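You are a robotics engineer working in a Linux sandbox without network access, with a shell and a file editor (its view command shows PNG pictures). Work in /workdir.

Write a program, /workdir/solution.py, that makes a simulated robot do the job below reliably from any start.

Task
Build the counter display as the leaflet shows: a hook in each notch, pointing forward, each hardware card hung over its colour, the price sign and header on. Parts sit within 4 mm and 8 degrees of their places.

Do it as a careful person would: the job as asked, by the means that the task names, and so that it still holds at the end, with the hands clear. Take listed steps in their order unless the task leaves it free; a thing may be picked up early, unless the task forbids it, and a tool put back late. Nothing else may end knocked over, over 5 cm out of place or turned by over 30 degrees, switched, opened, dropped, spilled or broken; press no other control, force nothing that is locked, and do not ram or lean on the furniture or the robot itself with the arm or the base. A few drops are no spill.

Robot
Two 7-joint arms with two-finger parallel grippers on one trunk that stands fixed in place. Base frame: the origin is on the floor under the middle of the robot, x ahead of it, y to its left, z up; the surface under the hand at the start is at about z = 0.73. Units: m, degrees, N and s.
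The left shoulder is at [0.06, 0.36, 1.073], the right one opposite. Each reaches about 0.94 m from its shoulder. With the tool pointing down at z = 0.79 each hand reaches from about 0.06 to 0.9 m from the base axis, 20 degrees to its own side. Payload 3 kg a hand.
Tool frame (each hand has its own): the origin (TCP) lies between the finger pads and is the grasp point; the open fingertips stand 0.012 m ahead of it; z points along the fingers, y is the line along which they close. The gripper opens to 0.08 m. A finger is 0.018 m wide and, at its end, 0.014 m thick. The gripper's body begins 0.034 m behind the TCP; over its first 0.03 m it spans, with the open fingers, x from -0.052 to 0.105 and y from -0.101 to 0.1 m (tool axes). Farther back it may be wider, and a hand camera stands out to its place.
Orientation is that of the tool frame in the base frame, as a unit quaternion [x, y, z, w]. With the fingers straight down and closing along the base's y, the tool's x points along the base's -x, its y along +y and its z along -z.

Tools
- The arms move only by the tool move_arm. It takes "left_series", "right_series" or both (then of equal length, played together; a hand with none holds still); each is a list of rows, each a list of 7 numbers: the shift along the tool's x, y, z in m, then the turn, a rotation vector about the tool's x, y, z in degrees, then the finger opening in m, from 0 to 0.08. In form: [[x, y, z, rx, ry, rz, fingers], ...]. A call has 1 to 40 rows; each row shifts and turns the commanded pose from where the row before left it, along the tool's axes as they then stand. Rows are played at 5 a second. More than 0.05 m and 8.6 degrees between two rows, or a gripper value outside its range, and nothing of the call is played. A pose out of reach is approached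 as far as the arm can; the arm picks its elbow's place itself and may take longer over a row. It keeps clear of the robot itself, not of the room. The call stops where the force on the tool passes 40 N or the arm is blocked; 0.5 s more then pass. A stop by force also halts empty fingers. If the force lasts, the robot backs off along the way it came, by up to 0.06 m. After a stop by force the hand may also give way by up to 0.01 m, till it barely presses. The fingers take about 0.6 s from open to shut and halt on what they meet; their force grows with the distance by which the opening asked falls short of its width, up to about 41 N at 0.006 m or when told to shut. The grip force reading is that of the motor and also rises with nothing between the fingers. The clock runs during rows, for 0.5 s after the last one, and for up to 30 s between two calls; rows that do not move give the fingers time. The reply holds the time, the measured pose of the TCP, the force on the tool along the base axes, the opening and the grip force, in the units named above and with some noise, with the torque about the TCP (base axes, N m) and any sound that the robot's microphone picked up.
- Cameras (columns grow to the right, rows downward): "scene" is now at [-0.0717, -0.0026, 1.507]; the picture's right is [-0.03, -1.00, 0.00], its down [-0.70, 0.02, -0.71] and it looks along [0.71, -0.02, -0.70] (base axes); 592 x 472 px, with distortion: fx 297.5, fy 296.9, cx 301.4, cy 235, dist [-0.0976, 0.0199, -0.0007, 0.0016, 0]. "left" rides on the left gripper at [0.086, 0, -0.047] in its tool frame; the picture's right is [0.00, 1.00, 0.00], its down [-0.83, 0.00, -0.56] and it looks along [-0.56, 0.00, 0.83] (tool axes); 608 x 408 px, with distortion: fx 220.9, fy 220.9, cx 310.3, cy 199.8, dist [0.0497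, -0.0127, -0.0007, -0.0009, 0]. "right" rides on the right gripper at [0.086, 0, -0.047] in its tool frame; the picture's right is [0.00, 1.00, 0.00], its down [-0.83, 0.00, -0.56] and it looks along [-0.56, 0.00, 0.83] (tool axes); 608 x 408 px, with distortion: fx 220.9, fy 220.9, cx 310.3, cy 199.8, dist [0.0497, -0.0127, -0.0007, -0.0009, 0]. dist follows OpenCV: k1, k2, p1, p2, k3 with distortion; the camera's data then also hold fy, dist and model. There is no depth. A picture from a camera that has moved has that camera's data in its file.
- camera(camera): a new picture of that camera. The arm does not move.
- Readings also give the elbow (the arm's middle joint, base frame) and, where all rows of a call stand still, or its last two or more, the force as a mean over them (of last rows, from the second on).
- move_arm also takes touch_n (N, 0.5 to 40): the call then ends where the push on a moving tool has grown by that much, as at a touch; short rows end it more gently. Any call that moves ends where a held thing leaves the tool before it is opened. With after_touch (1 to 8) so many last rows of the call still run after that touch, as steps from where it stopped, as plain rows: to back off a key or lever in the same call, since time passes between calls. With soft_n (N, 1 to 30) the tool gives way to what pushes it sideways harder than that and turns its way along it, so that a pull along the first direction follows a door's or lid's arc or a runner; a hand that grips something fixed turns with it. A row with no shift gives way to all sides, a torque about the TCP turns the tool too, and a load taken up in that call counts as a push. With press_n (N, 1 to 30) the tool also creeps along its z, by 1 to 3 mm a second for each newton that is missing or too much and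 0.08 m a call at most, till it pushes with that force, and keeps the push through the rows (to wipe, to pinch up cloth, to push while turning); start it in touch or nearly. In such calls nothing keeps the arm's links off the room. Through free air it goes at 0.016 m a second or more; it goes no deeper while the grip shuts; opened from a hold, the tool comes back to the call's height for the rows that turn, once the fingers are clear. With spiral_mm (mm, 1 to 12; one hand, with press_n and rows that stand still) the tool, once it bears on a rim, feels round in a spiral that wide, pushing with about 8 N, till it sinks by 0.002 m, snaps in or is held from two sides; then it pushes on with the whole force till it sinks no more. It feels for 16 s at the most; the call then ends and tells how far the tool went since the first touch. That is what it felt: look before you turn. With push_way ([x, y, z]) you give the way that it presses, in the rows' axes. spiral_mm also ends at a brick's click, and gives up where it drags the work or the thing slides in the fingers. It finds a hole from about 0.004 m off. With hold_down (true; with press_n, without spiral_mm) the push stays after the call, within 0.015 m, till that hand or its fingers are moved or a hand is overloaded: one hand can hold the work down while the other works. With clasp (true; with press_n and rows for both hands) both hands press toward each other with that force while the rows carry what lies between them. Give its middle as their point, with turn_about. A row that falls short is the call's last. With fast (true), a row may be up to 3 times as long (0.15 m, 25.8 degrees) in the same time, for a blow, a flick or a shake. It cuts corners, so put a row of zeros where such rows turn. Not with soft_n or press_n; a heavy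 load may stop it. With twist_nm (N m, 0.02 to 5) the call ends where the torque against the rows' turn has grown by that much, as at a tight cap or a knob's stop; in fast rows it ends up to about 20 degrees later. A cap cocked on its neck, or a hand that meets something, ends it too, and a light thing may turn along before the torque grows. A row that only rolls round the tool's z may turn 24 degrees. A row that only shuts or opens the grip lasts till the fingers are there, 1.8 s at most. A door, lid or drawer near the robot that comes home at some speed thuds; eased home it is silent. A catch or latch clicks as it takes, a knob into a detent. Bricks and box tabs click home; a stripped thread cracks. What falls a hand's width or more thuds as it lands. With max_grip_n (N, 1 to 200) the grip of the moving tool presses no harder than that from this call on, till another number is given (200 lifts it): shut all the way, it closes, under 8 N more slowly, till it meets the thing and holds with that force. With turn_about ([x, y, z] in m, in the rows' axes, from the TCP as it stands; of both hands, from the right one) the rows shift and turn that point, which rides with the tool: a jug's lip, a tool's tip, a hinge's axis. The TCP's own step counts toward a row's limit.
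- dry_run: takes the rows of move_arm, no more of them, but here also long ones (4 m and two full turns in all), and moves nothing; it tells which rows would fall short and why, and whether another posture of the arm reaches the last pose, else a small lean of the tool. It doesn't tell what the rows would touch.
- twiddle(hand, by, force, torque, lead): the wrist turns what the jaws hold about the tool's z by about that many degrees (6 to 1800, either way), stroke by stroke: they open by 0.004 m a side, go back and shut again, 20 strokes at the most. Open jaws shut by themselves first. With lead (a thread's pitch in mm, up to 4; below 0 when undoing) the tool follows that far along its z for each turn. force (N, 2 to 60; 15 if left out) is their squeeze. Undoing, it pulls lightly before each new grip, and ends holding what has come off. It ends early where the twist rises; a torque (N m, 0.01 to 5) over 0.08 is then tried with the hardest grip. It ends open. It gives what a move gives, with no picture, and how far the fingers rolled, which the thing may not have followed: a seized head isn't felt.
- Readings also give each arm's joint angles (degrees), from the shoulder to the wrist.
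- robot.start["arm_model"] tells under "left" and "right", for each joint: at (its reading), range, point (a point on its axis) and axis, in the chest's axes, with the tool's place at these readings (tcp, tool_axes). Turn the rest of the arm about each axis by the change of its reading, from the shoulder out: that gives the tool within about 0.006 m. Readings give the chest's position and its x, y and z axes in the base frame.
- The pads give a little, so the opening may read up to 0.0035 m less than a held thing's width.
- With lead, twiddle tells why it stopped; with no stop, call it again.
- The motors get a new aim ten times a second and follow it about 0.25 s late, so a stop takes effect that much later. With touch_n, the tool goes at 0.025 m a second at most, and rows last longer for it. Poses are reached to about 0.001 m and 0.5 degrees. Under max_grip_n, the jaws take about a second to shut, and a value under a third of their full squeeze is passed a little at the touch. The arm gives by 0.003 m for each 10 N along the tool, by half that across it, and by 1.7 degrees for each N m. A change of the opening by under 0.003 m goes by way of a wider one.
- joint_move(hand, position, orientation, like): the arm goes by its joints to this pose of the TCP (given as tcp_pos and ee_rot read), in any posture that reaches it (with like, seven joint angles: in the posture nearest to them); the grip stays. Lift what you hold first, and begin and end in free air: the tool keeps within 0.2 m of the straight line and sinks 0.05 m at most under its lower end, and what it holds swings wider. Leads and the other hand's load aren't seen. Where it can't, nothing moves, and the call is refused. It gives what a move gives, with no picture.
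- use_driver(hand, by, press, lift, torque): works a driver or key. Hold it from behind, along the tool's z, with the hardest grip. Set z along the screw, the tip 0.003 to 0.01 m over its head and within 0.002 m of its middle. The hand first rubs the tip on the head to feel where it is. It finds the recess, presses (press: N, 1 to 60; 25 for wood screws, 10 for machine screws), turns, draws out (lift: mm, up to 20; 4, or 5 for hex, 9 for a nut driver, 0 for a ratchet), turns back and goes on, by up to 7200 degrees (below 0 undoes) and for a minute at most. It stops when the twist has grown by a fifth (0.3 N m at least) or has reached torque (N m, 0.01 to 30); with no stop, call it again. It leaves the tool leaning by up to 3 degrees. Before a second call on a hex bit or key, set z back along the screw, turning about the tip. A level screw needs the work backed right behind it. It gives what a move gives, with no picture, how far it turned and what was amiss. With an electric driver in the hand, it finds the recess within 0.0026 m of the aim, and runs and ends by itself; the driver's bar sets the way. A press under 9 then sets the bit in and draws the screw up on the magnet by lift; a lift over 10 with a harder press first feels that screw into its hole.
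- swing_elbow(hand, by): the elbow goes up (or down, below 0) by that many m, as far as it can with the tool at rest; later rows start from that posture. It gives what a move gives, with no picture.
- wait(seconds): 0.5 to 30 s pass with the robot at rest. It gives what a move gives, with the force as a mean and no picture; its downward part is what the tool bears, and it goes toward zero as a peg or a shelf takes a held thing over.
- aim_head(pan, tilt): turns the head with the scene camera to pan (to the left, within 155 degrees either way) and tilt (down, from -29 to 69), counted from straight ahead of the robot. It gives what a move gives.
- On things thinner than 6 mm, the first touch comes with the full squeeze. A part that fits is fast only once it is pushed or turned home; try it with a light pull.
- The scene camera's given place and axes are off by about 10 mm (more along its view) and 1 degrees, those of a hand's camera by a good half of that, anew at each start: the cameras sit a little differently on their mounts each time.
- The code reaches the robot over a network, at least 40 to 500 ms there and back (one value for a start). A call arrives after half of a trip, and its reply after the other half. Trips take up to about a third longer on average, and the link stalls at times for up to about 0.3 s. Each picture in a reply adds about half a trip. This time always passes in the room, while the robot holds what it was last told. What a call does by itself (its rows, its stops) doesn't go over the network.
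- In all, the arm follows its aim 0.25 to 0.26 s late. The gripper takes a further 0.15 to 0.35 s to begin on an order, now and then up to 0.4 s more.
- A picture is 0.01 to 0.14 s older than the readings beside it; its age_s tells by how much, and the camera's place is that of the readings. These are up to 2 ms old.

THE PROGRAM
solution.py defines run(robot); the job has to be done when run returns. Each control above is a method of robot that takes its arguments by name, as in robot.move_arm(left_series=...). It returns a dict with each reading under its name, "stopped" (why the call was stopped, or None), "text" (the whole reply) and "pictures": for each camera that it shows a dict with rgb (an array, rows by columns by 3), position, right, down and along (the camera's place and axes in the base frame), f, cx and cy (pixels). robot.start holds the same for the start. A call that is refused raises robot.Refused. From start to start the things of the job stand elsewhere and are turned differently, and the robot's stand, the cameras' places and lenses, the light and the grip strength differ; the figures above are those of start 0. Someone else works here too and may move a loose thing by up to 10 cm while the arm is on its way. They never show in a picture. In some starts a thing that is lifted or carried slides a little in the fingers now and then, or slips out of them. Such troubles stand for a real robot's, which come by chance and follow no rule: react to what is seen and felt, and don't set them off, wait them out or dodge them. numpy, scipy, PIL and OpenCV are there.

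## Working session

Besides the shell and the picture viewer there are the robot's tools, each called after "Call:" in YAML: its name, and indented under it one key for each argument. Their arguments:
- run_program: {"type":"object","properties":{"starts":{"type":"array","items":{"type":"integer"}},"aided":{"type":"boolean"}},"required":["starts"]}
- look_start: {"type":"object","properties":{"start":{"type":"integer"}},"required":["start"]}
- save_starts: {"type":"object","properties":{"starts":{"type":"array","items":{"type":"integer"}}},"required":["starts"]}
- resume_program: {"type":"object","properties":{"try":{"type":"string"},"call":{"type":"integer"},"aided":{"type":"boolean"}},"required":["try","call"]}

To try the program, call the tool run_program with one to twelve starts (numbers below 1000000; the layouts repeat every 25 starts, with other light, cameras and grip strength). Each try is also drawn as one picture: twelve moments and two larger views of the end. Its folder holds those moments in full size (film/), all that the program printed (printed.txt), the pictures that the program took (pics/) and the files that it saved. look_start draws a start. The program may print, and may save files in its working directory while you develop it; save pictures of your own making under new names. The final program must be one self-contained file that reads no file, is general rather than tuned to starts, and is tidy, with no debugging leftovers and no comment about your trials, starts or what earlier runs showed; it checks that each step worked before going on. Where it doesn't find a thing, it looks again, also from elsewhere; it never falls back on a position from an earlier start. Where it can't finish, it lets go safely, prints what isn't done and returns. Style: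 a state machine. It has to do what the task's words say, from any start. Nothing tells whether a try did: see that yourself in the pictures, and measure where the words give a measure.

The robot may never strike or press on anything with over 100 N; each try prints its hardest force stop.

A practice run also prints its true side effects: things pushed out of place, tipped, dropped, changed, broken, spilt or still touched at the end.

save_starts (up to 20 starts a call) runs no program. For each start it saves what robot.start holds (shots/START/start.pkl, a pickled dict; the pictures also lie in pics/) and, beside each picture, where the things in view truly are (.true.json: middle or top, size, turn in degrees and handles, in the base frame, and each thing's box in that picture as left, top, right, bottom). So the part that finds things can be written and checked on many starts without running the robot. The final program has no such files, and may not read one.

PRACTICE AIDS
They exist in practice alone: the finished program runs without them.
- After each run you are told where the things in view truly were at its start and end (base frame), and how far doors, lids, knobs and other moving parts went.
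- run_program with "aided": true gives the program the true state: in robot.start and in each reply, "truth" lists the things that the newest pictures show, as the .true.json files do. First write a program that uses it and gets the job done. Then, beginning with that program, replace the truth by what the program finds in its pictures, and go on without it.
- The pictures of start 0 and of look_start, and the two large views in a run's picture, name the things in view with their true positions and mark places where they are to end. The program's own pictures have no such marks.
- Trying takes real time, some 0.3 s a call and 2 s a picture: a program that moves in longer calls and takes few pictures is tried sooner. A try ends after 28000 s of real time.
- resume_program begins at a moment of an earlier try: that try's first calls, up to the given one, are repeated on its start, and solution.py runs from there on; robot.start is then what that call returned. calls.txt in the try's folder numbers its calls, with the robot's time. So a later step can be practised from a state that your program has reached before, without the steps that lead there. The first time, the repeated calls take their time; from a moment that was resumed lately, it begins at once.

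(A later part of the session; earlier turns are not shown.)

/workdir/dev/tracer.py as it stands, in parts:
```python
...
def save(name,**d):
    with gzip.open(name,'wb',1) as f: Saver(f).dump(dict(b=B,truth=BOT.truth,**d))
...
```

```bash
cd /workdir; ls runs/027_start175 | head; ls runs/027_start175/pics | head -30; cat src/f_z_find.py
```

```text
calls.txt
case0186_follow_header.pk
case0188_follow_header.pk
case0190_follow_header.pk
case0198_hand_header.pk
case0201_hand_header.pk
case0205_hand_header.pk
case0212_hand_header.pk
case0215_hand_header.pk
case0218_hand_header.pk
000_left.json
000_left.png
000_right.json
000_right.png
000_scene.json
000_scene.png
005_scene.json
005_scene.png
007_left.json
007_left.png
010_left.json
010_left.png
013_left.json
013_left.png
017_left.json
017_left.png
020_left.json
020_left.png
022_left.json
022_left.png
026_left.json
026_left.png
030_right.json
030_right.png
033_right.json
033_right.png
036_right.json
036_right.png
040_right.json
040_right.png


# ---------------------------------------------------------------- finding the plinth and the parts

SLIDES = np.array([shift(x, 0, z) @ turn(Y, degrees) for x, z in itertools.product(np.arange(-0.02, 0.021, 0.0025), repeat=2)
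                   for degrees in (0, -4, 4, -9, 9, -16, 16, -25, 25, -40, 40)])


def find_patches(view, level):
    """The board's pose and the pixels of the plinth's colour patches, if three or more of them are in view."""
    blobs = []
    for colour, y in PATCHES.items():
        mask = (view.costs[colour] == view.least_costs) & (view.least_costs < -16)
        _, _, stats, centres = cv2.connectedComponentsWithStats(np.uint8(mask).reshape(view.rgb.shape[:2]))
        for area, centre in zip(stats[1:, 4], centres[1:]):
            if area >= 6:
                spot, right, down = view.on_level(centre + np.eye(3, 2, -1), level)
                if 3e-4 < area * np.linalg.norm(np.cross(right - spot, down - spot)) < 1.8e-3:
                    blobs.append((colour, np.array([PATCH_X, y, PLINTH_TOP + 1]) / 1000, spot, centre))
    best = None
    for (first, home, spot, _), (second, other_home, other_spot, _) in itertools.combinations(blobs, 2):
        if first is second:
            continue
        row = (other_spot - spot) / (other_home - home)[1]
        if abs(np.linalg.norm(row) - 1) > 0.2 or angle(row, Y) > 45:
            continue
        found = {}
        for colour, own_home, own_spot, centre in blobs:
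            miss = np.linalg.norm(spot + row * (own_home - home)[1] - own_spot)
            if miss < found.get(colour, (0.008,))[0]:
                found[colour] = (miss, own_home, centre)
        merit = len(found) - 30 * sum(miss for miss, _, _ in found.values())
        if len(found) >= 3 and (best is None or merit > best[0]):
            board = frame((spot + other_spot) / 2, Z, np.cross(row, Z)) @ pose(-(home + other_home) / 2)
            best = (merit, board, [(own_home, centre) for _, own_home, centre in found.values()])
    return best and best[1:]


def align_patches(board, sightings):
    """Fit the board's pose and the lenses to the middles of the patches; sightings: (view, point, pixel)."""
    lenses = list(dict.fromkeys(view.lens for view, _, _ in sightings))
    corrections = [lens.correction for lens in lenses]
    spreads = np.concatenate([spread_of(50, (0.001, 0.001, 5))] + [spread_of(12, 1)] * len(lenses))

    def misses(state):
        changes = twist((state * spreads).reshape(-1, 6))
        for lens, correction, change in zip(lenses, corrections, changes[1:]):
            lens.correction = correction @ change
        return np.concatenate([view.project(apply(board @ changes[0], point))[0] - pixel
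                               for view, point, pixel in sightings] + [0.3 * state])

    state = least_squares(misses, np.zeros(len(spreads)), loss="soft_l1", f_scale=0.5).x
    misses(state)
    return board @ twist((state * spreads)[:6])


class Sight:
    """What a view shows where a part is not: the cost of each pixel's colour, and the distance behind it."""

    def __init__(self, view, others):
        self.view = view
        depth, paints = view.render(others + view.blockers)
        height, width = view.rgb.shape[:2]
        kernel, pixels = np.ones((3, 3)), np.arange(height * width)
        self.depth, *paints = [a.repeat(2, 0).repeat(2, 1)[:height, :width].ravel()
                               for a in (depth + 0.006, paints, cv2.erode(paints, kernel), cv2.dilate(paints, kernel))]
        self.costs = np.min([np.where(paint == Paint.ANY, view.least_costs + 12, view.costs[paint, pixels])
                             for paint in paints], axis=0).astype(np.int16)

    def pixels(self, local):
        """The numbers of the pixels at points in the camera's frame, and which of the points are in sight."""
        u, v, inside = self.view.lens.project(*local)
        pixels = np.where(inside, np.int32(v + 0.5) * self.view.lens.width + np.int32(u + 0.5), 0)
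        return pixels, inside & ((local ** 2).sum(0) < self.depth[pixels] ** 2)

    def gains(self, local, paints):
        """How much better these paints explain the pixels at points in the camera's frame, and which are in sight."""
        pixels, seen = self.pixels(local)
        return (self.costs[pixels] - self.view.costs[paints, pixels]) / np.float32(16), seen

    def edge_gains(self, shape, T, turned, shifts):
        """For the shape turned a little from T to each of some poses, and then shifted: how well its edges meet the picture's."""
        view, gains = self.view, np.zeros((len(turned), len(shifts)))
        shown = view.seen_edges(shape, T, Boxes())
        if not len(shown):
            return gains
        stride, C = 1 + len(shown) // 160, view.camera
        zoom = max(NEAR / np.median((apply(T, shape.points[shown]) - view.eye) @ C[:3, 2]), 1)
        field = cv2.resize(view.edge_field(zoom).view(np.float32).reshape(-1, round(view.lens.width / zoom), 2), view.rgb.shape[1::-1])
        for k, T in enumerate(turned):
            points, tangents = view.edges(shape, T, shown[::stride])
            ways = (view.project(points + 1e-4 * tangents)[0] - view.project(points)[0]) @ (1, 1j) / 1e-4
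            pixels, seen = self.pixels(np.float32(apply(inv(C), points).T[:, None]) + np.float32(shifts @ C[:3, :3]).T[..., None])
            meeting = -(field.view(np.complex64).ravel()[pixels] * np.complex64(np.exp(-2j * np.angle(ways)))).real
            gains[k] = (seen * (np.maximum(meeting, 0) - 0.3)) @ np.float32(np.minimum(np.abs(ways), view.lens.focus[0] / NEAR))
        return gains * stride * shape.spacing

    def exposed(self, shape, T):
        """Indices of the skin points that the shape turns to the camera and does not hide itself."""
        eye = apply(inv(T), self.view.eye)
        facing = np.flatnonzero(((eye - shape.skin) * shape.normals).sum(1) > 0)
        facing = facing[self.view.project(apply(T, shape.skin[facing]))[1]]
        return facing[~shape.opaque.grown(-1e-4).hide(shape.skin[facing], eye)] if len(shape.opaque) > 1 else facing

    def score(self, shape, poses, exposed, most):
        """For each pose, the gain summed over the pixels that the shape covers, and their number."""
        which = exposed[:most]
        points, normals = np.float32(shape.skin[which]), np.float32(shape.normals[which])
        relative = np.float32(inv(self.view.camera) @ poses)
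        local = (relative[:, :3, :3] @ points.T + relative[:, :3, 3:]).transpose(1, 0, 2)
        gains, seen = self.gains(local, shape.paints[which])
        facing = np.maximum(inv(relative)[:, :3, 3] @ normals.T - (normals * points).sum(1), 0)
        areas = seen * facing / np.maximum(local[2], 0.04) ** 3
        size = shape.area * self.view.lens.focus.prod() * len(exposed) / max(len(which), 1)
        return (areas * gains).sum(1) * size, areas.sum(1) * size


class Finder:
    """Searches some views for one part: by its colours first, then by its edges."""

    def __init__(self, world, part, views):
        self.world, self.part, self.shape = world, part, part.shape
        self.others, self.obstacles = world.drawn(part), world.obstacles(part, world.leaflet)
        self.sights = [Sight(view, self.others) for view in views]
        self.random = np.random.default_rng(len(views))
        self.paint = np.bincount(self.shape.paints)[1:].argmax() + 1
        self.core = self.shape.skin[self.shape.paints == self.paint]

    def best_sights(self, T, count=5):
        """The sights that show most of the part at this pose, each with the skin points that it may show."""
        sights = [(sight, sight.exposed(self.shape, T)) for sight in self.sights]
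        areas = np.array([sight.score(self.shape, T[None], exposed, 100)[1][0] for sight, exposed in sights])
        return [sights[k] for k in np.argsort(-areas)[:count] if areas[k] > 0]

    def loosely(self, T, mm, along_itself=0.0):
        """A guess whose ends may be off by about so many mm, and that may slide by a share of its size."""
        size = 1000 * (self.shape.high - self.shape.low)
        radii = np.sqrt((size ** 2).sum() - size ** 2) / 2
        return Guess(self.shape, T, spread_of(mm + along_itself * size, np.minimum(np.degrees(1.5 * mm / radii), 15)),
                     T @ pose(self.core.mean(0)))

    def rate(self, poses, sights, most):
        """The gain at each pose, less a toll for sinking into the ground."""
        gain, area = np.sum([sight.score(self.shape, poses, exposed, most) for sight, exposed in sights], axis=0)
        return gain - 500 * area.mean() * np.maximum(self.world.sunk(self.shape, poses) - 0.001, 0)

    def climb(self, guess, sights, rounds):
        """Raise the gain by sampling round the guess, ever more closely."""
        middle, scatter = np.zeros(6), np.eye(6)
        for stage in range(rounds):
            trials = middle + self.random.standard_normal((120, 6)) @ np.linalg.cholesky(scatter).T
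            trials[0] = middle
            poses = guess.changed(trials * guess.spread)
            best = trials[np.argsort(-self.rate(poses, sights, 60 + 40 * stage))[:14]]
            steps, middle = best - middle, best.mean(0)
            scatter = 0.15 * scatter + 0.5 * np.cov(best.T) + 0.3 * steps.T @ steps / len(best) + 1e-4 * np.eye(6)
        return guess.changed(middle * guess.spread)

    def gain(self, T, sights):
        return np.sum([sight.score(self.shape, T[None], sight.exposed(self.shape, T), 2000) for sight, _ in sights],
                      axis=0)[:, 0]

    def seeds(self, count):
        """Rough poses from all over the table, the likeliest first."""
        step = 0.005
        low, high = np.array([-0.23, -0.62, -0.008]), np.array([0.28, 0.62, 0.03 + np.ptp(self.shape.corners, axis=0).max()])
        high[2] = min(high[2], 0.22)
        size = np.int32((high - low) / step)
        cells = apply(np.float32(self.world.board @ pose(low)), step * np.indices(size, np.float32).reshape(3, -1).T)
        total, weight = np.zeros(len(cells), np.float32), np.full(len(cells), 8, np.float32)
        for sight in self.sights:
            local = np.ascontiguousarray(apply(np.float32(inv(sight.view.camera)), cells).T)
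            gains, seen = sight.gains(local, self.paint)
            nearness = seen / np.maximum(local[2], 0.2) ** 2
            total += gains * nearness
            weight += nearness
        field = total / weight
        warm = np.flatnonzero(field > 0)
        field[warm[self.world.leaflet.solid.distance(cells[warm]) < 0.02]] = 0
        hot = np.flatnonzero(field > max(0.8, 0.3 * field.max()))
        hot = hot[self.obstacles.distance(cells[hot]) > -0.001]
        if not len(hot):
            return []
        trials, rests = 40000, np.array(self.part.kind.rests)
        leans = self.random.standard_normal((trials, 3)) * (1, 1, 0) * self.random.choice((0, 0, 0.15, 0.6), (trials, 1))
        R = Rotation.from_rotvec(leans) * Rotation.from_rotvec(self.random.uniform(0, 2 * np.pi, (trials, 1)) * Z)
        poses = np.tile(np.eye(4), (trials, 1, 1))
        poses[:, :3, :3] = R.as_matrix() @ rests[self.random.integers(len(rests), size=trials), :3, :3]
        poses[:, :3, 3] = (cells[self.random.choice(hot, trials)]
                           - np.einsum("nij,nj->ni", poses[:, :3, :3], self.random.choice(self.core, trials)))
        poses[:, 2, 3] += np.maximum(self.world.sunk(self.shape, poses), 0)
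        on_board = np.float32(inv(self.world.board) @ poses)
        points = on_board[:, :3, :3] @ np.float32(self.core[:40].T) + on_board[:, :3, 3:]
        index = np.int32((points - np.float32(low[:, None])) / step + 0.5).transpose(1, 0, 2)
        inside = ((index >= 0) & (index < size[:, None, None])).all(0)
        merit = np.where(inside, field[np.ravel_multi_index(index, size, mode="clip")], -2).mean(1)
        merit -= 0.5 * np.linalg.norm(leans, axis=1) + 40 * np.maximum(points[:, 2].min(1) - 0.02, 0)
        middles = poses[:, :3, :3] @ self.core.mean(0) + poses[:, :3, 3]
        seeds = []
        while len(seeds) < count and merit.max() > 0:
            best = merit.argmax()
            seeds.append(poses[best])
            near = np.linalg.norm(middles - middles[best], axis=1) < 0.025
            alike = np.abs((poses[near, :3, :3] * poses[best, :3, :3]).sum(1)).min(1) > 0.94
            merit[near] *= np.where(alike | (self.part.kind is HOOK), 0, 0.8)
        return seeds

    def variants(self, T):
        """Other poses in which the part might look much the same."""
        centre, size = self.core.mean(0), np.ptp(self.core, axis=0)
        found = [T]
        for R in Rotation.create_group("O").as_matrix():
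            other = T @ pose(centre, R) @ pose(-centre)
            if (np.abs(np.abs(R) @ size - size).max() < 0.01
                    and all(gap(other @ twin, known)[1] > 1 for known in found for twin in self.part.kind.twins)):
                found.append(other)
        return found[1:]

    def polish(self, guess, sights):
        adjust([guess], [sight.view for sight, _ in sights], self.others)
        guess.gain, guess.area = self.gain(guess.pose, sights)
        guess.merit = guess.gain + 12 * (guess.edge_support - 0.15 * guess.edge_length)
        guess.merit += guess.area * (0.3 * guess.pose[2, 2] - 300 * max(self.world.sunk(self.shape, guess.pose[None])[0] - 0.003, 0))
        return guess

    def supported(self, T, play):
        """Whether the part would touch something at this pose without being inside it; a rod may pass through it."""
        if self.world.leaflet.solid.distance(apply(T, self.shape.middle)[None])[0] < 0.01:
            return False
        gaps = [self.shape.solid.gaps(T[None], boxes, 0.05)[0]
                for boxes in (self.obstacles, self.obstacles.only(self.obstacles.paints != Paint.STEEL))]
        return gaps[0] < play and gaps[1] > -play

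    def trust(self, guess):
        """Above 0 for a fit that may be believed, above 1 for one beyond doubt.

        Light and shade can belie a colour, so very good edges are enough, except for the cards, which are all of one shape."""
        if not guess or not guess.area:
            return -1.0
        by_edges = ((guess.edge_support - 10) / max(guess.edge_length, 1) - (0.27 if self.part.colour else 0.36)) / 0.16
        by_colours = guess.gain / guess.area - 0.5
        by_both = min(by_edges, by_colours + min(guess.edge_length / 800, 0.7) * max(by_edges - 1, 0))
        return by_both if self.part.colour or guess.edge_length < 200 else max(by_both, by_edges - 1)

    def certainty(self, guess):
        """The trust in a find, which is not beyond doubt while the views leave its place unsure."""
        return min(self.trust(guess), 0.0025 / guess.doubt(self.shape.corners)) if guess else -1.0

    def spun(self, T, sights, count):
        """The best of all the ways in which a hook may lie with its saddle at the same spot."""
        turns = np.array([turn(Z, degrees) for degrees in range(0, 360, 4)])
        pitches = np.array([turn(axis, degrees) for axis, degrees in ((Y, 0), (Y, 12), (Y, -12), (Y, 26), (X, 25), (X, -25))])
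        R = (turns[:, None, None] @ pitches[:, None] @ HOOK.rests).reshape(-1, 4, 4)[:, :3, :3]
        centre = self.core.mean(0)
        poses = np.tile(np.eye(4), (len(R), 1, 1))
        poses[:, :3, :3], poses[:, :3, 3] = R, apply(T, centre) - R @ centre
        poses[:, 2, 3] += np.clip(self.world.sunk(self.shape, poses), -0.004, 0.004)
        gain = self.rate(poses, [(sight, np.arange(len(self.shape.skin))) for sight, _ in sights], 250)
        found = []
        for T in poses[np.argsort(-gain)[:200]]:
            if len(found) < count and all(gap(T, other)[1] > 20 for other in found):
                found.append(T)
        return found

    def straightened(self, T):
        """The pose turned about its middle till the part lies level."""
        up = max((rest[2, :3] for twin in self.part.kind.twins for rest in self.part.kind.rests @ twin), key=T[2, :3].dot)
        middle = apply(T, self.core.mean(0))
        return pose(middle, Rotation.align_vectors([Z], [T[:3, :3] @ up])[0].as_matrix()) @ pose(-middle) @ T

    def lowered(self, T):
        """The pose moved up or down a little, to where the part would come to rest."""
        poses = np.array([moved(T, Z * rise) for rise in np.arange(-0.016, 0.008, 0.001)])
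        gaps = self.shape.solid.gaps(poses, self.obstacles, 0.001)
        return poses[(gaps > min(gaps.max(), 0) - 5e-4).argmax()]

    def improve(self, best, starts, sights):
        return max([best] + [self.polish(self.loosely(T, 4), sights) for T in starts], key=lambda guess: guess.merit)

    def fit(self, T, sights):
        """The best fit near a pose, with the part turned in any way."""
        best, fits = self.polish(self.loosely(T, 4), sights), []
        for T in [T] + (self.spun(T, sights, 8) if self.part.kind is HOOK else self.variants(T)):
            own = [(sight, sight.exposed(self.shape, T)) for sight, _ in sights]
            T = self.climb(self.loosely(T, 2, 0.01), own, 5)
            fits.append((self.rate(T[None], own, 2000)[0], T))
        fits.sort(key=lambda fit: -fit[0])
        best = self.improve(best, [T for _, T in fits[:4]], sights)
        best = self.improve(best, [self.lowered(self.straightened(T)) for T in (best.pose, *[T for _, T in fits[:2]])], sights)
        for hop in range(20):
            trust = self.trust(best) if self.supported(best.pose, 0.006) else -1
            if hop >= 3 and trust > 1.3 or hop >= 6 and trust < -0.5:
                break
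            start = self.loosely(best.pose, 2 + hop % 3 * 1.5, 0.01)
            T = start.changed(start.spread * self.random.standard_normal(6))
            best = self.improve(best, [self.lowered(T) if hop % 2 else T], sights)
        rivals = sorted((T for T in self.variants(best.pose) if self.supported(T, 0.008)), key=lambda T: -self.gain(T, sights)[0])
        return self.levelled(self.improve(best, rivals[:3], sights), sights)

    def levelled(self, guess, sights):
        """The fit with the part set straight on the ground, unless the edges speak against that."""
        T = self.straightened(guess.pose)
        depth = self.world.sunk(self.shape, T[None])[0]
        if gap(T, guess.pose)[1] > 12 or abs(depth) > 0.005:
            return guess
        level = Guess(self.shape, moved(T, Z * depth), spread_of((3, 3, 0.4), (0.1, 0.1, 5)))
        return level if self.polish(level, sights).edge_support > 0.95 * guess.edge_support else guess

    def leads(self, likely):
        """Poses worth a close fit, with their sights: the likely ones that look right, then the best from all over the table."""
        for T in likely:
            sights = self.best_sights(T)
            if sights and self.trust(self.polish(self.loosely(T, 3), sights)) > 0:
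                yield T, sights
        rough = []
        for T in likely + self.seeds(10):
            sights = self.best_sights(T)
            if sights:
                T = self.spun(T, sights, 1)[0] if self.part.kind is HOOK else T
                T = self.climb(self.loosely(T, 4, 0.06), [(sight, sight.exposed(self.shape, T)) for sight, _ in sights], 8)
                guess = self.polish(self.loosely(T, 4), sights)
                if guess.gain > 0 and self.supported(guess.pose, 0.012):
                    rough.append((guess.merit / guess.area, guess.pose, sights))
        yield from (found[1:] for found in sorted(rough, key=lambda found: -found[0])[:4])

    def search(self, likely=()):
        """The surest fit at one of the likely poses, in one of the board's holders or anywhere else, if there is one."""
        fits = []
        for T, sights in self.leads([*likely, *[self.world.board @ T for T in IN_HOLDERS.get(self.part.kind, ())]]):
            guess = self.fit(T, sights)
            if self.trust(guess) > 0 and guess.area > 200 and self.supported(guess.pose, 0.006):
                fits.append(guess)
                if self.certainty(guess) > 1:
                    break
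        return max(fits, key=self.certainty, default=None)

    def shows(self):
        """Whether the views show enough of where the part is thought to be to tell if it is there."""
        T = self.part.pose
        for sight, exposed in self.best_sights(T, 1):
            facing = ((apply(inv(T), sight.view.eye) - self.shape.skin) * self.shape.normals).sum(1) > 0
            local = apply(inv(sight.view.camera) @ T, self.shape.skin[exposed]).T
            return (sight.gains(local, self.shape.paints[exposed])[1].sum() > 0.45 * facing.sum()
                    and sight.score(self.shape, T[None], exposed, 300)[1][0] > 250)
        return False

    def follow(self, *other_poses):
        """The best fit near the part's pose or near the other poses at which it may be."""
        sights = self.best_sights(self.part.pose)
        if not sights:
            return None
        best = max((self.polish(self.loosely(T, 1.5), sights) for T in (self.part.pose, *other_poses)),
                   key=lambda guess: guess.merit)
        if self.trust(best) < 1:
            starts = [self.climb(self.loosely(self.part.pose, mm, 0.01), sights, 6) for mm in (2, 4)]
            starts += [self.lowered(T) for T in (*starts, self.straightened(self.part.pose))]
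            other = self.improve(best, starts, sights)
            best = other if self.trust(other) > self.trust(best) + 0.3 else best
        return self.levelled(best, sights)

    def slid_by_edges(self, tool, grip):
        """A few poses to which the part may have slid a little between the pads of a tool, going by its edges."""
        T, arcs = self.part.pose, np.arange(-24, 25) * 0.0016
        radius = np.linalg.norm(apply(inv(tool) @ T, self.shape.corners)[:, ::2], axis=1).max()
        turned = np.array([tool @ turn(Y, np.degrees(arc / radius)) @ inv(tool) @ T for arc in arcs])
        shifts = np.array(list(itertools.product(np.arange(-12, 13) * 0.0013, repeat=2))) @ tool[:3, [0, 2]].T
        gains = sum(sight.edge_gains(self.shape, T, turned, shifts) for sight in self.sights)
        gains -= 1000 * np.hypot(arcs[:, None] / 2, np.linalg.norm(shifts, axis=1))
        best = np.unravel_index(np.argsort(-gains, axis=None)[:600], gains.shape)
        poses, found = np.array([moved(turned[k], shifts[n]) for k, n in zip(*best)]), []
        for T in poses[self.part.kind.pinch(inv(poses) @ tool, grip.widths[0])[1]]:
            if len(found) < 4 and all(np.abs(self.part.marks(T) - self.part.marks(other)).max() > 0.0025 for other in found):
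                found.append(T)
        return found

    def slid_by_colours(self, tool, grip, sights):
        """The pose, if any, to which the part is likeliest to have slid, even a long way, going by its colours."""
        poses = tool @ SLIDES @ inv(tool) @ self.part.pose
        poses = poses[np.argsort(-self.rate(poses, sights, 300))[:200]]
        return [self.climb(pinched(self.shape, T, tool, grip, 2), [(sight, sight.exposed(self.shape, T)) for sight, _ in sights], 5)
                for T in poses[self.part.kind.pinch(inv(poses) @ tool, grip.widths[0])[1]][:1]]

    def in_hand(self, tool, grip):
        """The best fit between the pads of a tool; the farther the part would have slid in them, the better it has to fit."""
        sights = [(sight, np.arange(len(self.shape.skin))) for sight in self.sights]
        starts = (self.part.pose, *self.slid_by_edges(tool, grip), *self.slid_by_colours(tool, grip, sights))
        guesses = [self.polish(pinched(self.shape, T, tool, grip, 1.5), sights) for T in starts]
        colour_weight = 0.03 * guesses[0].edge_length / max(guesses[0].area, 1)
        return max(guesses, key=lambda guess: guess.edge_support - 0.35 * guess.edge_length + colour_weight * guess.gain
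                   - 1500 * self.part.travel(guess.pose))

    def leaflet(self):
        """The leaflet leans back on the table behind the board."""
        feet = np.array([self.world.board @ shift(x, y, -0.004) @ turn(Z, degrees) for degrees in range(-12, 13, 4)
                         for x in np.arange(0.19, 0.3, 0.01) for y in np.arange(-0.2, 0.21, 0.015)])
        lean = turn(Y, LEAFLET_LEAN)
        sights = self.best_sights(feet[len(feet) // 2] @ lean, 10)
        gains = sum(sight.score(LEAFLET, feet @ lean, exposed, 300)[0] for sight, exposed in sights).reshape(7, -1)
        guesses = [Guess(LEAFLET, foot @ lean, spread_of((10, 10, 1), (0.1, 0.5, 3)), foot)
                   for foot in feet.reshape(7, -1, 4, 4)[range(7), gains.argmax(1)]]
        for guess in guesses:
            adjust([guess], [sight.view for sight, _ in sights], self.others, (12, 10, 8, 6, 4, 3, 2, 1.5))
        return max(guesses, key=lambda guess: guess.edge_support)
```

```bash
cd /workdir; cat src/i_eyes.py; cat src/f_world.py
```

```text
# ---------------------------------------------------------------- looking

# Where the left camera stands, what it looks at (mm, in the board's frame) and where its picture's down points.
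HIGH_VIEWS = [((-250, 400, 310), (-90, 380, 0), X), ((-30, 330, 300), (20, 100, 0), -Y), ((110, 400, 330), (110, 380, 0), -X),
              ((90, 130, 330), (70, 100, 0), -X), ((-150, 80, 330), (-120, 80, 0), -X), ((-170, 200, 300), (50, 150, 0), X),
              ((-50, 20, 300), (0, 220, 0), Y)]
CLOSE_VIEWS = [((30, 130, 170), (55, 20, 16), -Y), ((30, 20, 190), (55, 20, 16), -X), ((-20, -40, 160), (55, 40, 16), X + Y)]
SLIDE = (0.003, 5)
SIGHT_WAYS = np.array([(turn(Z, round_about) @ turn(Y, -up))[:3, 0]
                       for up in (5, 20, 35, 50, 65, 80) for round_about in range(0, 360, 20)])
SIGHT_FRAMES = np.array([[frame(0, -way, np.cross(way, Z)) @ turn(Z, roll) for roll in range(0, 360, 45)] for way in SIGHT_WAYS])


class Eyes:
    """Takes pictures and keeps the world in step with them; `views` holds those since a part was last moved."""

    def __init__(self, rig):
        self.rig, self.world, self.views = rig, rig.world, []
        pictures = rig.readings["pictures"]
        self.lenses = {camera: Lens(picture) for camera, picture in pictures.items()}
        self.mounts = {arm: inv(arm.pose) @ given_pose(pictures[arm.side]) for arm in rig.arms}
        self.random = np.random.default_rng(0)

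    def picture(self, camera, blockers):
        view = View(self.rig.robot.camera(camera=camera)["pictures"][camera], self.lenses[camera], blockers)
        view.weigh_colours(self.world.drawn())
        return view

    def shoot(self, arm):
        view = self.picture(arm.side, finger_boxes(arm.width).carried(arm.pose) + arm.other.body())
        self.views = self.views[-19:] + [view]
        return view

    def glance(self, arm):
        """Fresh views: from a working arm, whose readings or load set the frame, and from the other one if that is watching."""
        self.views = []
        self.shoot(arm).play = 1.5 if arm.load else 0.1
        if not arm.other.parked_now():
            self.shoot(arm.other).play = 4

    def point(self, arm, cameras, shunned=Boxes()):
        """Bring a hand's camera to the first of these poses that the arm can get to; tells whether there was one."""
        tools = cameras @ inv(self.mounts[arm])
        tools = tools[np.isfinite(arm.chain.ease(tools))]
        obstacles = self.world.obstacles() + self.world.hiding_room() + arm.other.body() + shunned
        batches = (some[arm.hand().gaps(some, obstacles, 0.03) > 0.018][:24] for some in np.array_split(tools, 1 + len(tools) // 50))
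        reached = (arm.reach(some[:, None], obstacles) for some in batches if len(some))
        for posture in itertools.islice((q for postures, costs in reached for q in postures[costs < 2.5][:2, 0]), 4):
            way = arm.route(posture)
            if way is not None:
                arm.follow(way)
                return True
        return False

    def tour(self, stops, scatter=0.0):
        """Take a picture with each hand from each of the stops, or from as near to it as there is room."""
        for arm in self.rig.arms:
            mirror = np.array([1, arm.outward[1], 1])
            for eye, target, down in stops:
                eye, target = apply(self.world.board, np.array([eye, target]) * mirror / 1000)
                eye += scatter * self.random.uniform(-1, 1, 3) * (1, 1, 0)
                home = unit((arm.chain.shoulder - eye) * (1, 1, 0))
                shifts = sorted((rise * Z + pull * home for rise in np.arange(0, 0.1, 0.015) for pull in np.arange(0, 0.2, 0.02)),
                                key=np.linalg.norm)
                if self.point(arm, np.array([frame(eye + v, target - eye - v, np.cross(down * mirror, target - eye - v))
                                             for v in shifts])):
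                    self.shoot(arm)
            arm.park()

    def vantages(self, arm, points, distance, screens, across):
        """Camera poses and their merits, the best first: from where the points are in sight and have not been seen yet.

        `across` is a line along which a look would tell most, if there is one."""
        middle = points.mean(0)
        earlier = [view.eye - middle for view in self.views if view.project(middle)[1]]
        novelty = [min([angle(way, other) for other in earlier if np.linalg.norm(other) < 1.6 * distance] + [50]) / 50
                   for way in SIGHT_WAYS]
        in_sight = [1 - screens.hide(points, middle + distance * way).mean() for way in SIGHT_WAYS]
        merits = 3 * np.array(in_sight) + 1.5 * np.array(novelty) + 0.5 * SIGHT_WAYS[:, 2] + np.abs(SIGHT_WAYS @ across)
        further = np.array([1, 1.25, 1.55])[:, None, None]
        cameras = (SIGHT_FRAMES @ np.array([shift(z=-distance * factor) for factor in further.ravel()])[:, None, None])
        cameras = moved(cameras.reshape(-1, 4, 4), middle)
        tools = cameras @ inv(self.mounts[arm])
        merits = (np.broadcast_to(merits[:, None] - 1.5 * further, (3, *SIGHT_FRAMES.shape[:2])).ravel() + arm.chain.ease(tools)
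                  + 0.15 * np.einsum("nij,ij->n", tools[:, :3, :3], arm.pose[:3, :3])
                  - np.linalg.norm(tools[:, :3, 3] - arm.pose[:3, 3], axis=1))
        order = np.argsort(-merits)[:900]
        return cameras[order], merits[order]

    def look_at(self, points, distance, part=None, busy=None):
        """Take one more picture of the points, which may lie on a part; a busy arm stays where it is meanwhile."""
        screens = (self.world.drawn(part) + (busy.body() if busy else Boxes())).grown(-0.002)
        options = [(arm, *self.vantages(arm, points, distance, screens, 0 * Z)) for arm in self.rig.arms if arm is not busy]
        for arm, cameras, _ in sorted(options, key=lambda option: -option[2][0]):
            if not busy:
                arm.other.park()
            if self.point(arm, cameras, busy.body().grown(0.02) if busy else Boxes()):
                self.shoot(arm)
                break

    def look_at_part(self, part, busy=None):
        self.look_at(part.marks(), 0.12 + 0.4 * np.ptp(part.shape.corners), part, busy)

    def watch(self, arm, site, room):
        """Bring the other hand's camera to where it sees the held part and its site, but keeps out of the room."""
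        part = arm.load
        screens = (self.world.drawn(part) + arm.body()).grown(-0.002)
        cameras, _ = self.vantages(arm.other, np.vstack([part.marks(), part.marks(site.pose)]),
                                   0.15 + 0.3 * np.ptp(part.shape.corners), screens, arm.pose[:3, 1])
        self.point(arm.other, cameras, room.grown(0.015))

    def find_board(self):
        """Find the plinth roughly: with the head's camera, turned this way and that, or else with a hand's."""
        level = TABLE_HEIGHT - BOARD.low[2] + (PLINTH_TOP + 1) / 1000
        for pan, tilt in ((0, 45), (0, 35), (20, 45), (-20, 45), (0, 58)):
            self.rig.ask("aim_head", pan=pan, tilt=tilt)
            found = find_patches(self.picture("scene", Boxes()), level)
            if found:
                return found[0]
        for arm, ahead in itertools.product(self.rig.arms, (0.75, 0.6, 0.9)):
            eye, target = np.array([0.45, 0, 1.15]) + 0.1 * arm.outward, np.array([ahead, 0, level])
            arm.other.park()
            found = self.point(arm, frame(eye, target - eye, -Y)[None]) and find_patches(self.shoot(arm), level)
            if found:
                return found[0]
        raise Trouble("the plinth is nowhere to be seen")

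    def calibrate(self, roughly):
        """Find where the board lies and how the hands' cameras sit, from the plinth in all the views."""
        if roughly:
            level = apply(self.world.board, Z * (PLINTH_TOP + 1) / 1000)[2]
            sightings = [(view, *patch) for view in self.views for found in [find_patches(view, level)] if found for patch in found[1]]
            if min(sum(view.lens is self.lenses[arm.side] for view, _, _ in sightings) for arm in self.rig.arms) < 8:
                self.world.board = None
                raise Trouble("the hands' cameras see too little of the plinth")
            self.world.board = align_patches(self.world.board, sightings)
        plinth = Guess(PLINTH, self.world.board, spread_of(5, (0.01, 0.01, 1)))
        adjust([plinth], self.views, self.world.shown(), lenses=[self.lenses[arm.side] for arm in self.rig.arms])
        self.world.board = self.world.plinth = plinth.pose
        for view in self.views:
            view.weigh_colours(self.world.drawn())

    def first_survey(self, scatter):
        """Find the board, the leaflet and the parts, and how the cameras sit."""
        if self.world.board is None:
            self.world.board = self.find_board()
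        self.views = []
        self.tour(HIGH_VIEWS, scatter)
        self.calibrate(roughly=True)
        self.world.leaflet.pose = Finder(self.world, self.world.leaflet, self.views).leaflet().pose
        doubtful = self.seek_lost()
        self.tour(CLOSE_VIEWS)
        self.calibrate(roughly=False)
        for part in self.world.known(self.world.leaflet):
            self.confirm(part)
        for part in doubtful:
            self.inspect(part)
        self.world.take_stock()

    def survey(self, scatter):
        """Look over the whole table again."""
        self.views = []
        self.tour(HIGH_VIEWS, scatter)
        self.update(self.world.known(self.world.leaflet))

    def look_around(self, point):
        """Look at the surroundings of a point, and at the board below it, from three sides."""
        self.views = []
        below = np.r_[point[:2], self.world.board[2, 3] + 0.01]
        ring = np.array([below + 0.07 * turn(Z, degrees)[:3, 0] for degrees in range(0, 360, 30)] + 4 * [point])
        for _ in range(3):
            self.look_at(ring, 0.22)
        self.update([part for part in self.world.known(self.world.leaflet) if part.solid.distance(ring).min() < 0.06])

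    def update(self, parts):
        """Check those of the parts that the views show, and seek all that are lost."""
        shown = [part for part in parts if not self.world.bears(part) and Finder(self.world, part, self.views).shows()]
        unsure = [part for part in shown if not self.confirm(part)]
        doubtful = self.seek_lost()
        for part in unsure:
            self.locate(part)
        for part in doubtful:
            self.inspect(part)
        self.world.take_stock()

    def confirm(self, part, *other_poses, least=0.0):
        """Whether the views bear out that the part is about where it is thought to be; if so, its pose is refined."""
        finder = Finder(self.world, part, self.views)
        guess = finder.follow(*other_poses)
        if not guess:
            return False
        doubt = guess.doubt(part.shape.corners)
        has_moved = part.travel(guess.pose) > 0.003 + doubt
        if finder.trust(guess) < (1 if has_moved else least):
            return False
        if has_moved or doubt < 0.0015:
            part.pose = guess.pose
        return True

    def locate(self, part, *other_poses, busy=None):
        """Make sure where a part is: in doubt with more looks, and then by a search. It is lost if that fails."""
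        for least in (0.3, 0.1):
            if self.confirm(part, *other_poses, least=least):
                return
            self.look_at_part(part, busy)
        if not self.confirm(part, *other_poses):
            self.search(part)

    def search(self, part):
        """Seek a part all over the views; tells how far the find is to be trusted."""
        finder = Finder(self.world, part, self.views)
        seats = [self.world.rest(place) for place in self.world.places
                 if place.takes(part) and place.carried() and place.part in (None, part)]
        guess = finder.search([T for T in (part.pose, part.last_seen) if T is not None][:1] + seats)
        if guess:
            part.pose = guess.pose
        else:
            self.world.lose(part)
        return finder.certainty(guess)

    def seek_lost(self):
        """Seek the lost parts; gives the finds that are in doubt."""
        return [part for part in self.world.parts if part.pose is None and 0 < self.search(part) < 1]

    def inspect(self, part):
        """Have a closer look at a part, from two sides, and fit it afresh."""
        for _ in range(2):
            self.look_at_part(part)
        self.search(part)

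    def follow_droop(self, place):
        """Note how far the hook in a place has drooped under the weight of the cards."""
        hook, fits = place.part, []
        for degrees in (0, -2.5, 2.5, 5):
            guess = Guess(hook.shape, place.found @ turn(Y, -degrees), spread_of(1.2, 1), place.found)
            adjust([guess], self.views, self.world.shown(hook))
            fits.append((guess.edge_support - 20 * bool(degrees), guess.first))
        place.found = max(fits, key=lambda fit: fit[0])[1]

    def gauge(self, place, guesses):
        """Fit the plinth, what carries a place and these guesses (by part) to the views, and the views to each other."""
        for support in place.supports:
            if support.kind is HOOK:
                self.follow_droop(support)
            spread = spread_of(1.2, 1.5 if support.kind is HOOK else 0.3)
            guesses = {**guesses, support.part: Guess(support.part.shape, support.found, spread)}
        plinth = Guess(PLINTH, self.world.board, spread_of((1.2, 1.2, 0.8), 0.15), self.world.board @ place.home)
        self.views = adjust([plinth, *guesses.values()], self.views, self.world.shown(*guesses))
        self.world.plinth = plinth.pose
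        for part, guess in guesses.items():
            part.pose = guess.pose

    def fit_load(self, arm):
        """The pose in which the views show the held part, and how far that is to be trusted."""
        finder = Finder(self.world, arm.load, self.views)
        guess = finder.in_hand(arm.pose, arm.grip)
        return guess.pose, finder.trust(guess)

    def check_hold(self, arm, place=None):
        """Measure how the held part sits in the fingers, and where a place is; tells whether the part has slid.

        What the hand's own camera shows of a slide is in doubt till the other hand has seen it from the side."""
        part, before = arm.load, arm.load.pose
        self.glance(arm)
        if place:
            self.gauge(place, {})
        T, trust = self.fit_load(arm)
        if arm.other.parked_now() and not place and (trust < -0.6 or not within(part.miss(T), *SLIDE)):
            self.watch(arm, Site(part.pose), arm.body())
            self.glance(arm)
            T, trust = self.fit_load(arm)
        if arm.width < 0.001 and trust < -0.5:
            arm.note_slip()
        if not within(part.miss(T), 0.0015, 2.5):
            part.pose = T
            part.pose = self.fit_load(arm)[0]
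        if place:
            self.gauge(place, {part: pinched(part.shape, part.pose, arm.pose, arm.grip, 1)})
        arm.hold(part, arm.grip, inv(part.pose) @ arm.pose)
        return not within(part.miss(before), *SLIDE)

    def sits_well(self, part, place, strictly):
        """Whether the views show a part in its place; strictly, with some of the tolerance to spare."""
        if part.miss(self.world.rest(place))[0] > 0.012:
            return False
        self.gauge(place, {part: Finder(self.world, part, []).loosely(part.pose, 1)})
        rest = self.world.rest(place)
        if not strictly:
            return within(part.miss(rest), *TOLERANCE)
        sideways = abs(apply(inv(rest), part.middle)[1])
        return within(part.miss(rest), *np.multiply(TOLERANCE, 0.75)) and (part.kind is not POST or sideways < 0.0015)


# ---------------------------------------------------------------- what is known of the table

class Trouble(Exception):
    """A step did not go as planned."""


class Part:
    """`misses` lists the grips that came to nothing, as tool poses in the part's frame."""

    def __init__(self, kind, colour=None):
        self.kind, self.colour = kind, colour
        self.shape = card_shape(colour) if colour else kind.shape
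        self.name = f"{colour.name.lower()} {kind.name}" if colour else kind.name
        self.pose = self.last_seen = None
        self.misses, self.rakings, self.missing = [], 0, False

    @property
    def solid(self):
        return self.shape.solid.carried(self.pose)

    @property
    def middle(self):
        return apply(self.pose, self.shape.middle)

    @property
    def core(self):
        """The middle of its bulk."""
        return apply(self.pose, self.shape.skin.mean(0))

    def heights(self):
        return apply(self.pose, self.shape.corners)[:, 2]

    def marks(self, T=None):
        """Some points strewn over the part, where it is or else at T."""
        return apply(self.pose if T is None else T, self.shape.skin[:30])

    def travel(self, T):
        """The longest way that any of these points would go if the part were moved to T."""
        return np.linalg.norm(self.marks(T) - self.marks(), axis=1).max()

    def like(self, T):
        """Of the poses in which the part looks as it does now, the one nearest to T."""
        return min((self.pose @ twin for twin in self.kind.twins), key=lambda same: gap(same, T)[1])

    def nearest(self, T):
        """Of the poses in which the part would look as at T, the one nearest to its own."""
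        return min((T @ twin for twin in self.kind.twins), key=lambda same: gap(same, self.pose)[1])

    def miss(self, T):
        """How far the part's middle is from where it would be at T, and by how much it is turned."""
        middle = pose(self.shape.middle)
        return gap(self.like(T) @ middle, T @ middle)


class Place:
    """Where a part is to end (mm, in the board's frame), and the places whose parts carry it.

    way: the offsets by which a part leaves the place; at the last but one it is just free
    play: how far it may be off along each axis at that point and still go in; 0 along the way itself
    force: the push (N) that it may take to get a part in
    drop: how far over the place it is let go, where the fingers have no room lower down or nothing may be pressed
    part, found: the part that is in it, and the pose in which that was found to sit
    """

    def __init__(self, name, kind, home, way, play, force, supports=(), drop=0, colour=None):
        self.name, self.kind, self.colour, self.supports = name, kind, colour, supports
        self.force, self.drop = force, drop / 1000
        self.home, self.way, self.play = pose(np.array(home) / 1000), np.array(way) / 1000, np.array(play) / 1000
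        self.part, self.found, self.setbacks, self.tries = None, None, 0, 0

    def takes(self, part):
        return part.kind is self.kind and part.colour is self.colour

    def carried(self):
        return all(support.part for support in self.supports)

    def fill(self, part):
        self.part = part
        for place in (self, *self.supports):
            place.found = place.part.pose


def leaflet_places():
    """The places in the leaflet's order."""
    def upward(depth):
        return [(0, 0, depth + 6), (0, 0, depth + 27)]

    bar_z = PLINTH_TOP + SHOULDER
    hook_z, header_z = bar_z - 1, bar_z + BAR_HEIGHT
    posts = [Place(f"{side} post", POST, (SOCKET_X, y, PLINTH_TOP), upward(36), (2, 2, 0), 12)
             for side, y in zip(("right", "left"), POST_Y)]
    price = Place("price sign", PRICE, (SLOT_X, 0, PLINTH_TOP), upward(9), (0.8, 1.5, 0), 7)
    bar = Place("crossbar", CROSSBAR, (SOCKET_X, 0, bar_z), upward(40), (1.6, 1.6, 0), 8, posts)
    hooks = {y: Place(f"hook over {colour.name.lower()}", HOOK, (SOCKET_X, y, hook_z), upward(23), (0.6, 2, 0), 4, [bar], 6)
             for colour, y in reversed(PATCHES.items())}
    over_the_tip = [(0, 0, 3.7), (-21, 0, 3.7), (-31, 0, 8.7), (-40, 0, 9.2), (-59, 0, 9.2)]
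    cards = [Place(f"{colour.name.lower()} card", CARD, (CARD_X, y, hook_z - HOLE_Z - 0.4), over_the_tip, (0, 3, 3), 3,
                   [hooks[y]], 1.5, colour) for colour, y in PATCHES.items()]
    header = Place("header", HEADER, (SOCKET_X, 0, header_z), upward(20), (1.6, 1.6, 0), 8, posts)
    return [*posts, price, bar, *hooks.values(), *cards, header]


class World:
    """The board's pose, the leaflet, the parts and their places; a pose is None while it is not known.

    `plinth` is the board's pose again, as the hand that works at the display has last measured it."""

    def __init__(self):
        self.board = self.plinth = None
        self.leaflet = Part(Kind("leaflet", LEAFLET, [], [], [], []))
        self.parts = ([Part(kind) for kind in (CROSSBAR, HEADER, POST, POST, PRICE)]
                      + [Part(CARD, colour) for colour in PATCHES] + [Part(HOOK) for _ in NOTCH_Y])
        self.places = leaflet_places()

    def known(self, *without):
        return [part for part in (self.leaflet, *self.parts) if part.pose is not None and part not in without]

    def lost(self):
        """The parts that are still to be sought."""
        return [part for part in self.parts if part.pose is None and not part.missing]

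    def place_of(self, part):
        return next((place for place in self.places if place.part is part), None)

    def loose(self, *without):
        return [part for part in self.known(self.leaflet, *without) if not self.place_of(part)]

    def vacate(self, part):
        for place in self.places:
            if place.part is part:
                place.part = None

    def lose(self, part):
        self.vacate(part)
        part.pose, part.last_seen = None, part.last_seen if part.pose is None else part.pose

    def bears(self, part):
        """Whether the part carries another one that is in its place, and so must be in its own."""
        return any(place.part and support.part is part for place in self.places for support in place.supports)

    def hanger(self, part):
        """The card's place on whose hook the part hangs, well or badly, if there is one."""
        return next((place for place in self.places if part.kind is place.kind is CARD and place.carried()
                     and part.miss(self.seat(place))[0] < 0.035), None)

    def take_stock(self):
        """Note which parts have left their places, and which have come to sit in one."""
        for place in self.places:
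            if place.part and not (place.carried() and within(place.part.miss(place.found), *np.multiply(TOLERANCE, 1.5))):
                place.part = None
            for part in self.loose():
                if (not place.part and place.carried() and place.takes(part)
                        and within(part.miss(self.rest(place)), *np.multiply(TOLERANCE, 0.9))):
                    place.fill(part)

    def seat(self, place):
        """The pose in which a part fits the place, as its supports really stand."""
        home = self.plinth @ place.home
        if not place.supports or not place.carried():
            return home
        if len(place.supports) == 1:
            support = place.supports[0]
            return support.part.like(self.board @ support.home) @ inv(support.home) @ place.home
        right, left = (apply(support.part.pose, POST.shape.high * Z) for support in place.supports)
        return frame((*(right + left)[:2] / 2, home[2, 3]), Z, np.cross(left - right, Z))

    def off_seat(self, place, offset):
        """The pose of a part at this offset from its seat; a card stays plumb, however its hook may droop."""
        T, hole = self.seat(place) @ pose(offset), HOLE_Z / 1000 * Z
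        return moved(frame(apply(T, hole), Z, T[:3, 0]), -hole) if place.kind is CARD else T

    def rest(self, place):
        """The pose in which a part stays when it is let go in its seat; the header tips forward with the laden crossbar."""
        return self.off_seat(place, 0 * Z) @ turn(Y, -2 * (place.kind is HEADER))

    def ground(self):
        return (TABLE + BOARD.solid).carried(self.board)

    def sunk(self, shape, poses):
        """How deep the shape reaches into the board or the table at each pose."""
        on_board = np.float32(inv(self.board) @ poses)
        x, y, z = (on_board[:, :3, :3] @ np.float32(shape.corners.T) + on_board[:, :3, 3:]).transpose(1, 0, 2)
        inside = np.minimum(BOARD.high[0] - np.abs(x), BOARD.high[1] - np.abs(y))
        return np.maximum(np.where(inside > 0, np.minimum(inside, -z), -1), BOARD.low[2] - z).max(1)

    def things(self, *without):
        """All that stands on the board and the table."""
        return sum((part.solid for part in self.known(*without)), (HOLDERS + PLINTH.solid).carried(self.board))

    def obstacles(self, *without):
        """What the arms must keep clear of; before the first survey, all the room in which things may stand."""
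        if self.board is None:
            return UNSEEN_TABLE
        if self.leaflet.pose is None:
            return self.ground() + UNSEEN_THINGS.carried(self.board)
        return self.ground() + self.things(*without)

    def peril(self, points):
        """How far beyond easy reach a part might bounce if it fell from each of the points."""
        points = apply(inv(self.board), points)
        return np.maximum(EASY_REACH.distance(points) + 0.4 * points[:, 2], 0)

    def remoteness(self, points):
        """How far each of the points is from the open ground that lies to either side of the display."""
        x, y, _ = apply(inv(self.board), points).T
        return np.maximum(x, 0) + np.maximum(np.abs(np.abs(y) - 0.36) - 0.07, 0)

    def hiding_room(self):
        """The room that a lost part may take up."""
        return UNSEEN_PART.carried(self.board) if any(part.last_seen is not None for part in self.lost()) else Boxes()

    def shown(self, *without):
        """The leaflet and the parts, as a camera sees them."""
        return sum((part.shape.shown.carried(part.pose) for part in self.known(*without)), Boxes())

    def drawn(self, *without):
        """All that is known, as a camera sees it."""
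        if self.board is None:
            return Boxes()
        return (TABLE + BOARD.shown + HOLDERS + PLINTH.shown).carried(self.board) + self.shown(*without)
```

View /workdir/runs/027_start175/pics/000_scene.png

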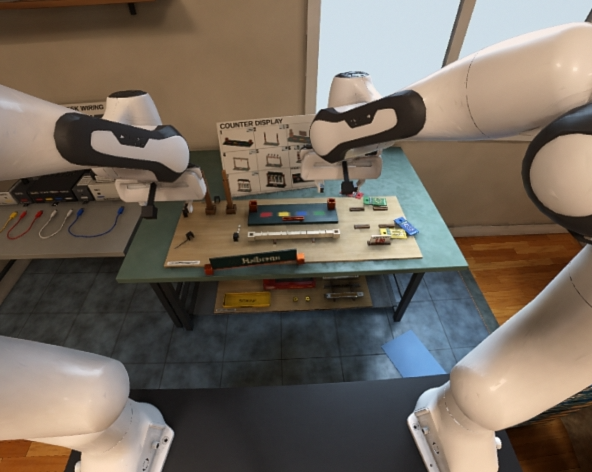

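```bash
cd /workdir; cat dev/mont.py | head -30; python - <<'E'
from PIL import Image
ims=[Image.open(f'runs/027_start175/pics/{n}_right.png') for n in ('030','033','036','040')]
W,H=ims[0].size
m=Image.new('RGB',(2*W,2*H))
for k,i in enumerate(ims): m.paste(i,((k%2)*W,(k//2)*H))
m=m.resize((int(2*W*1.3),int(2*H*1.3)))
m.save('/tmp/m175.png')
E
```

```text
import sys,cv2,numpy as np
out=sys.argv[1]; cols=int(sys.argv[2]); ims=[cv2.imread(f) for f in sys.argv[3:]]
ims=[cv2.resize(i,(608,408)) if i.shape[:2]!=(408,608) else i for i in ims]
for i,f in zip(ims,sys.argv[3:]): cv2.putText(i,f.split('/')[-1][:-4],(5,18),0,0.6,(0,255,255),2)
while len(ims)%cols: ims.append(0*ims[0])
cv2.imwrite(out,np.vstack([np.hstack(ims[k:k+cols]) for k in range(0,len(ims),cols)]))
```

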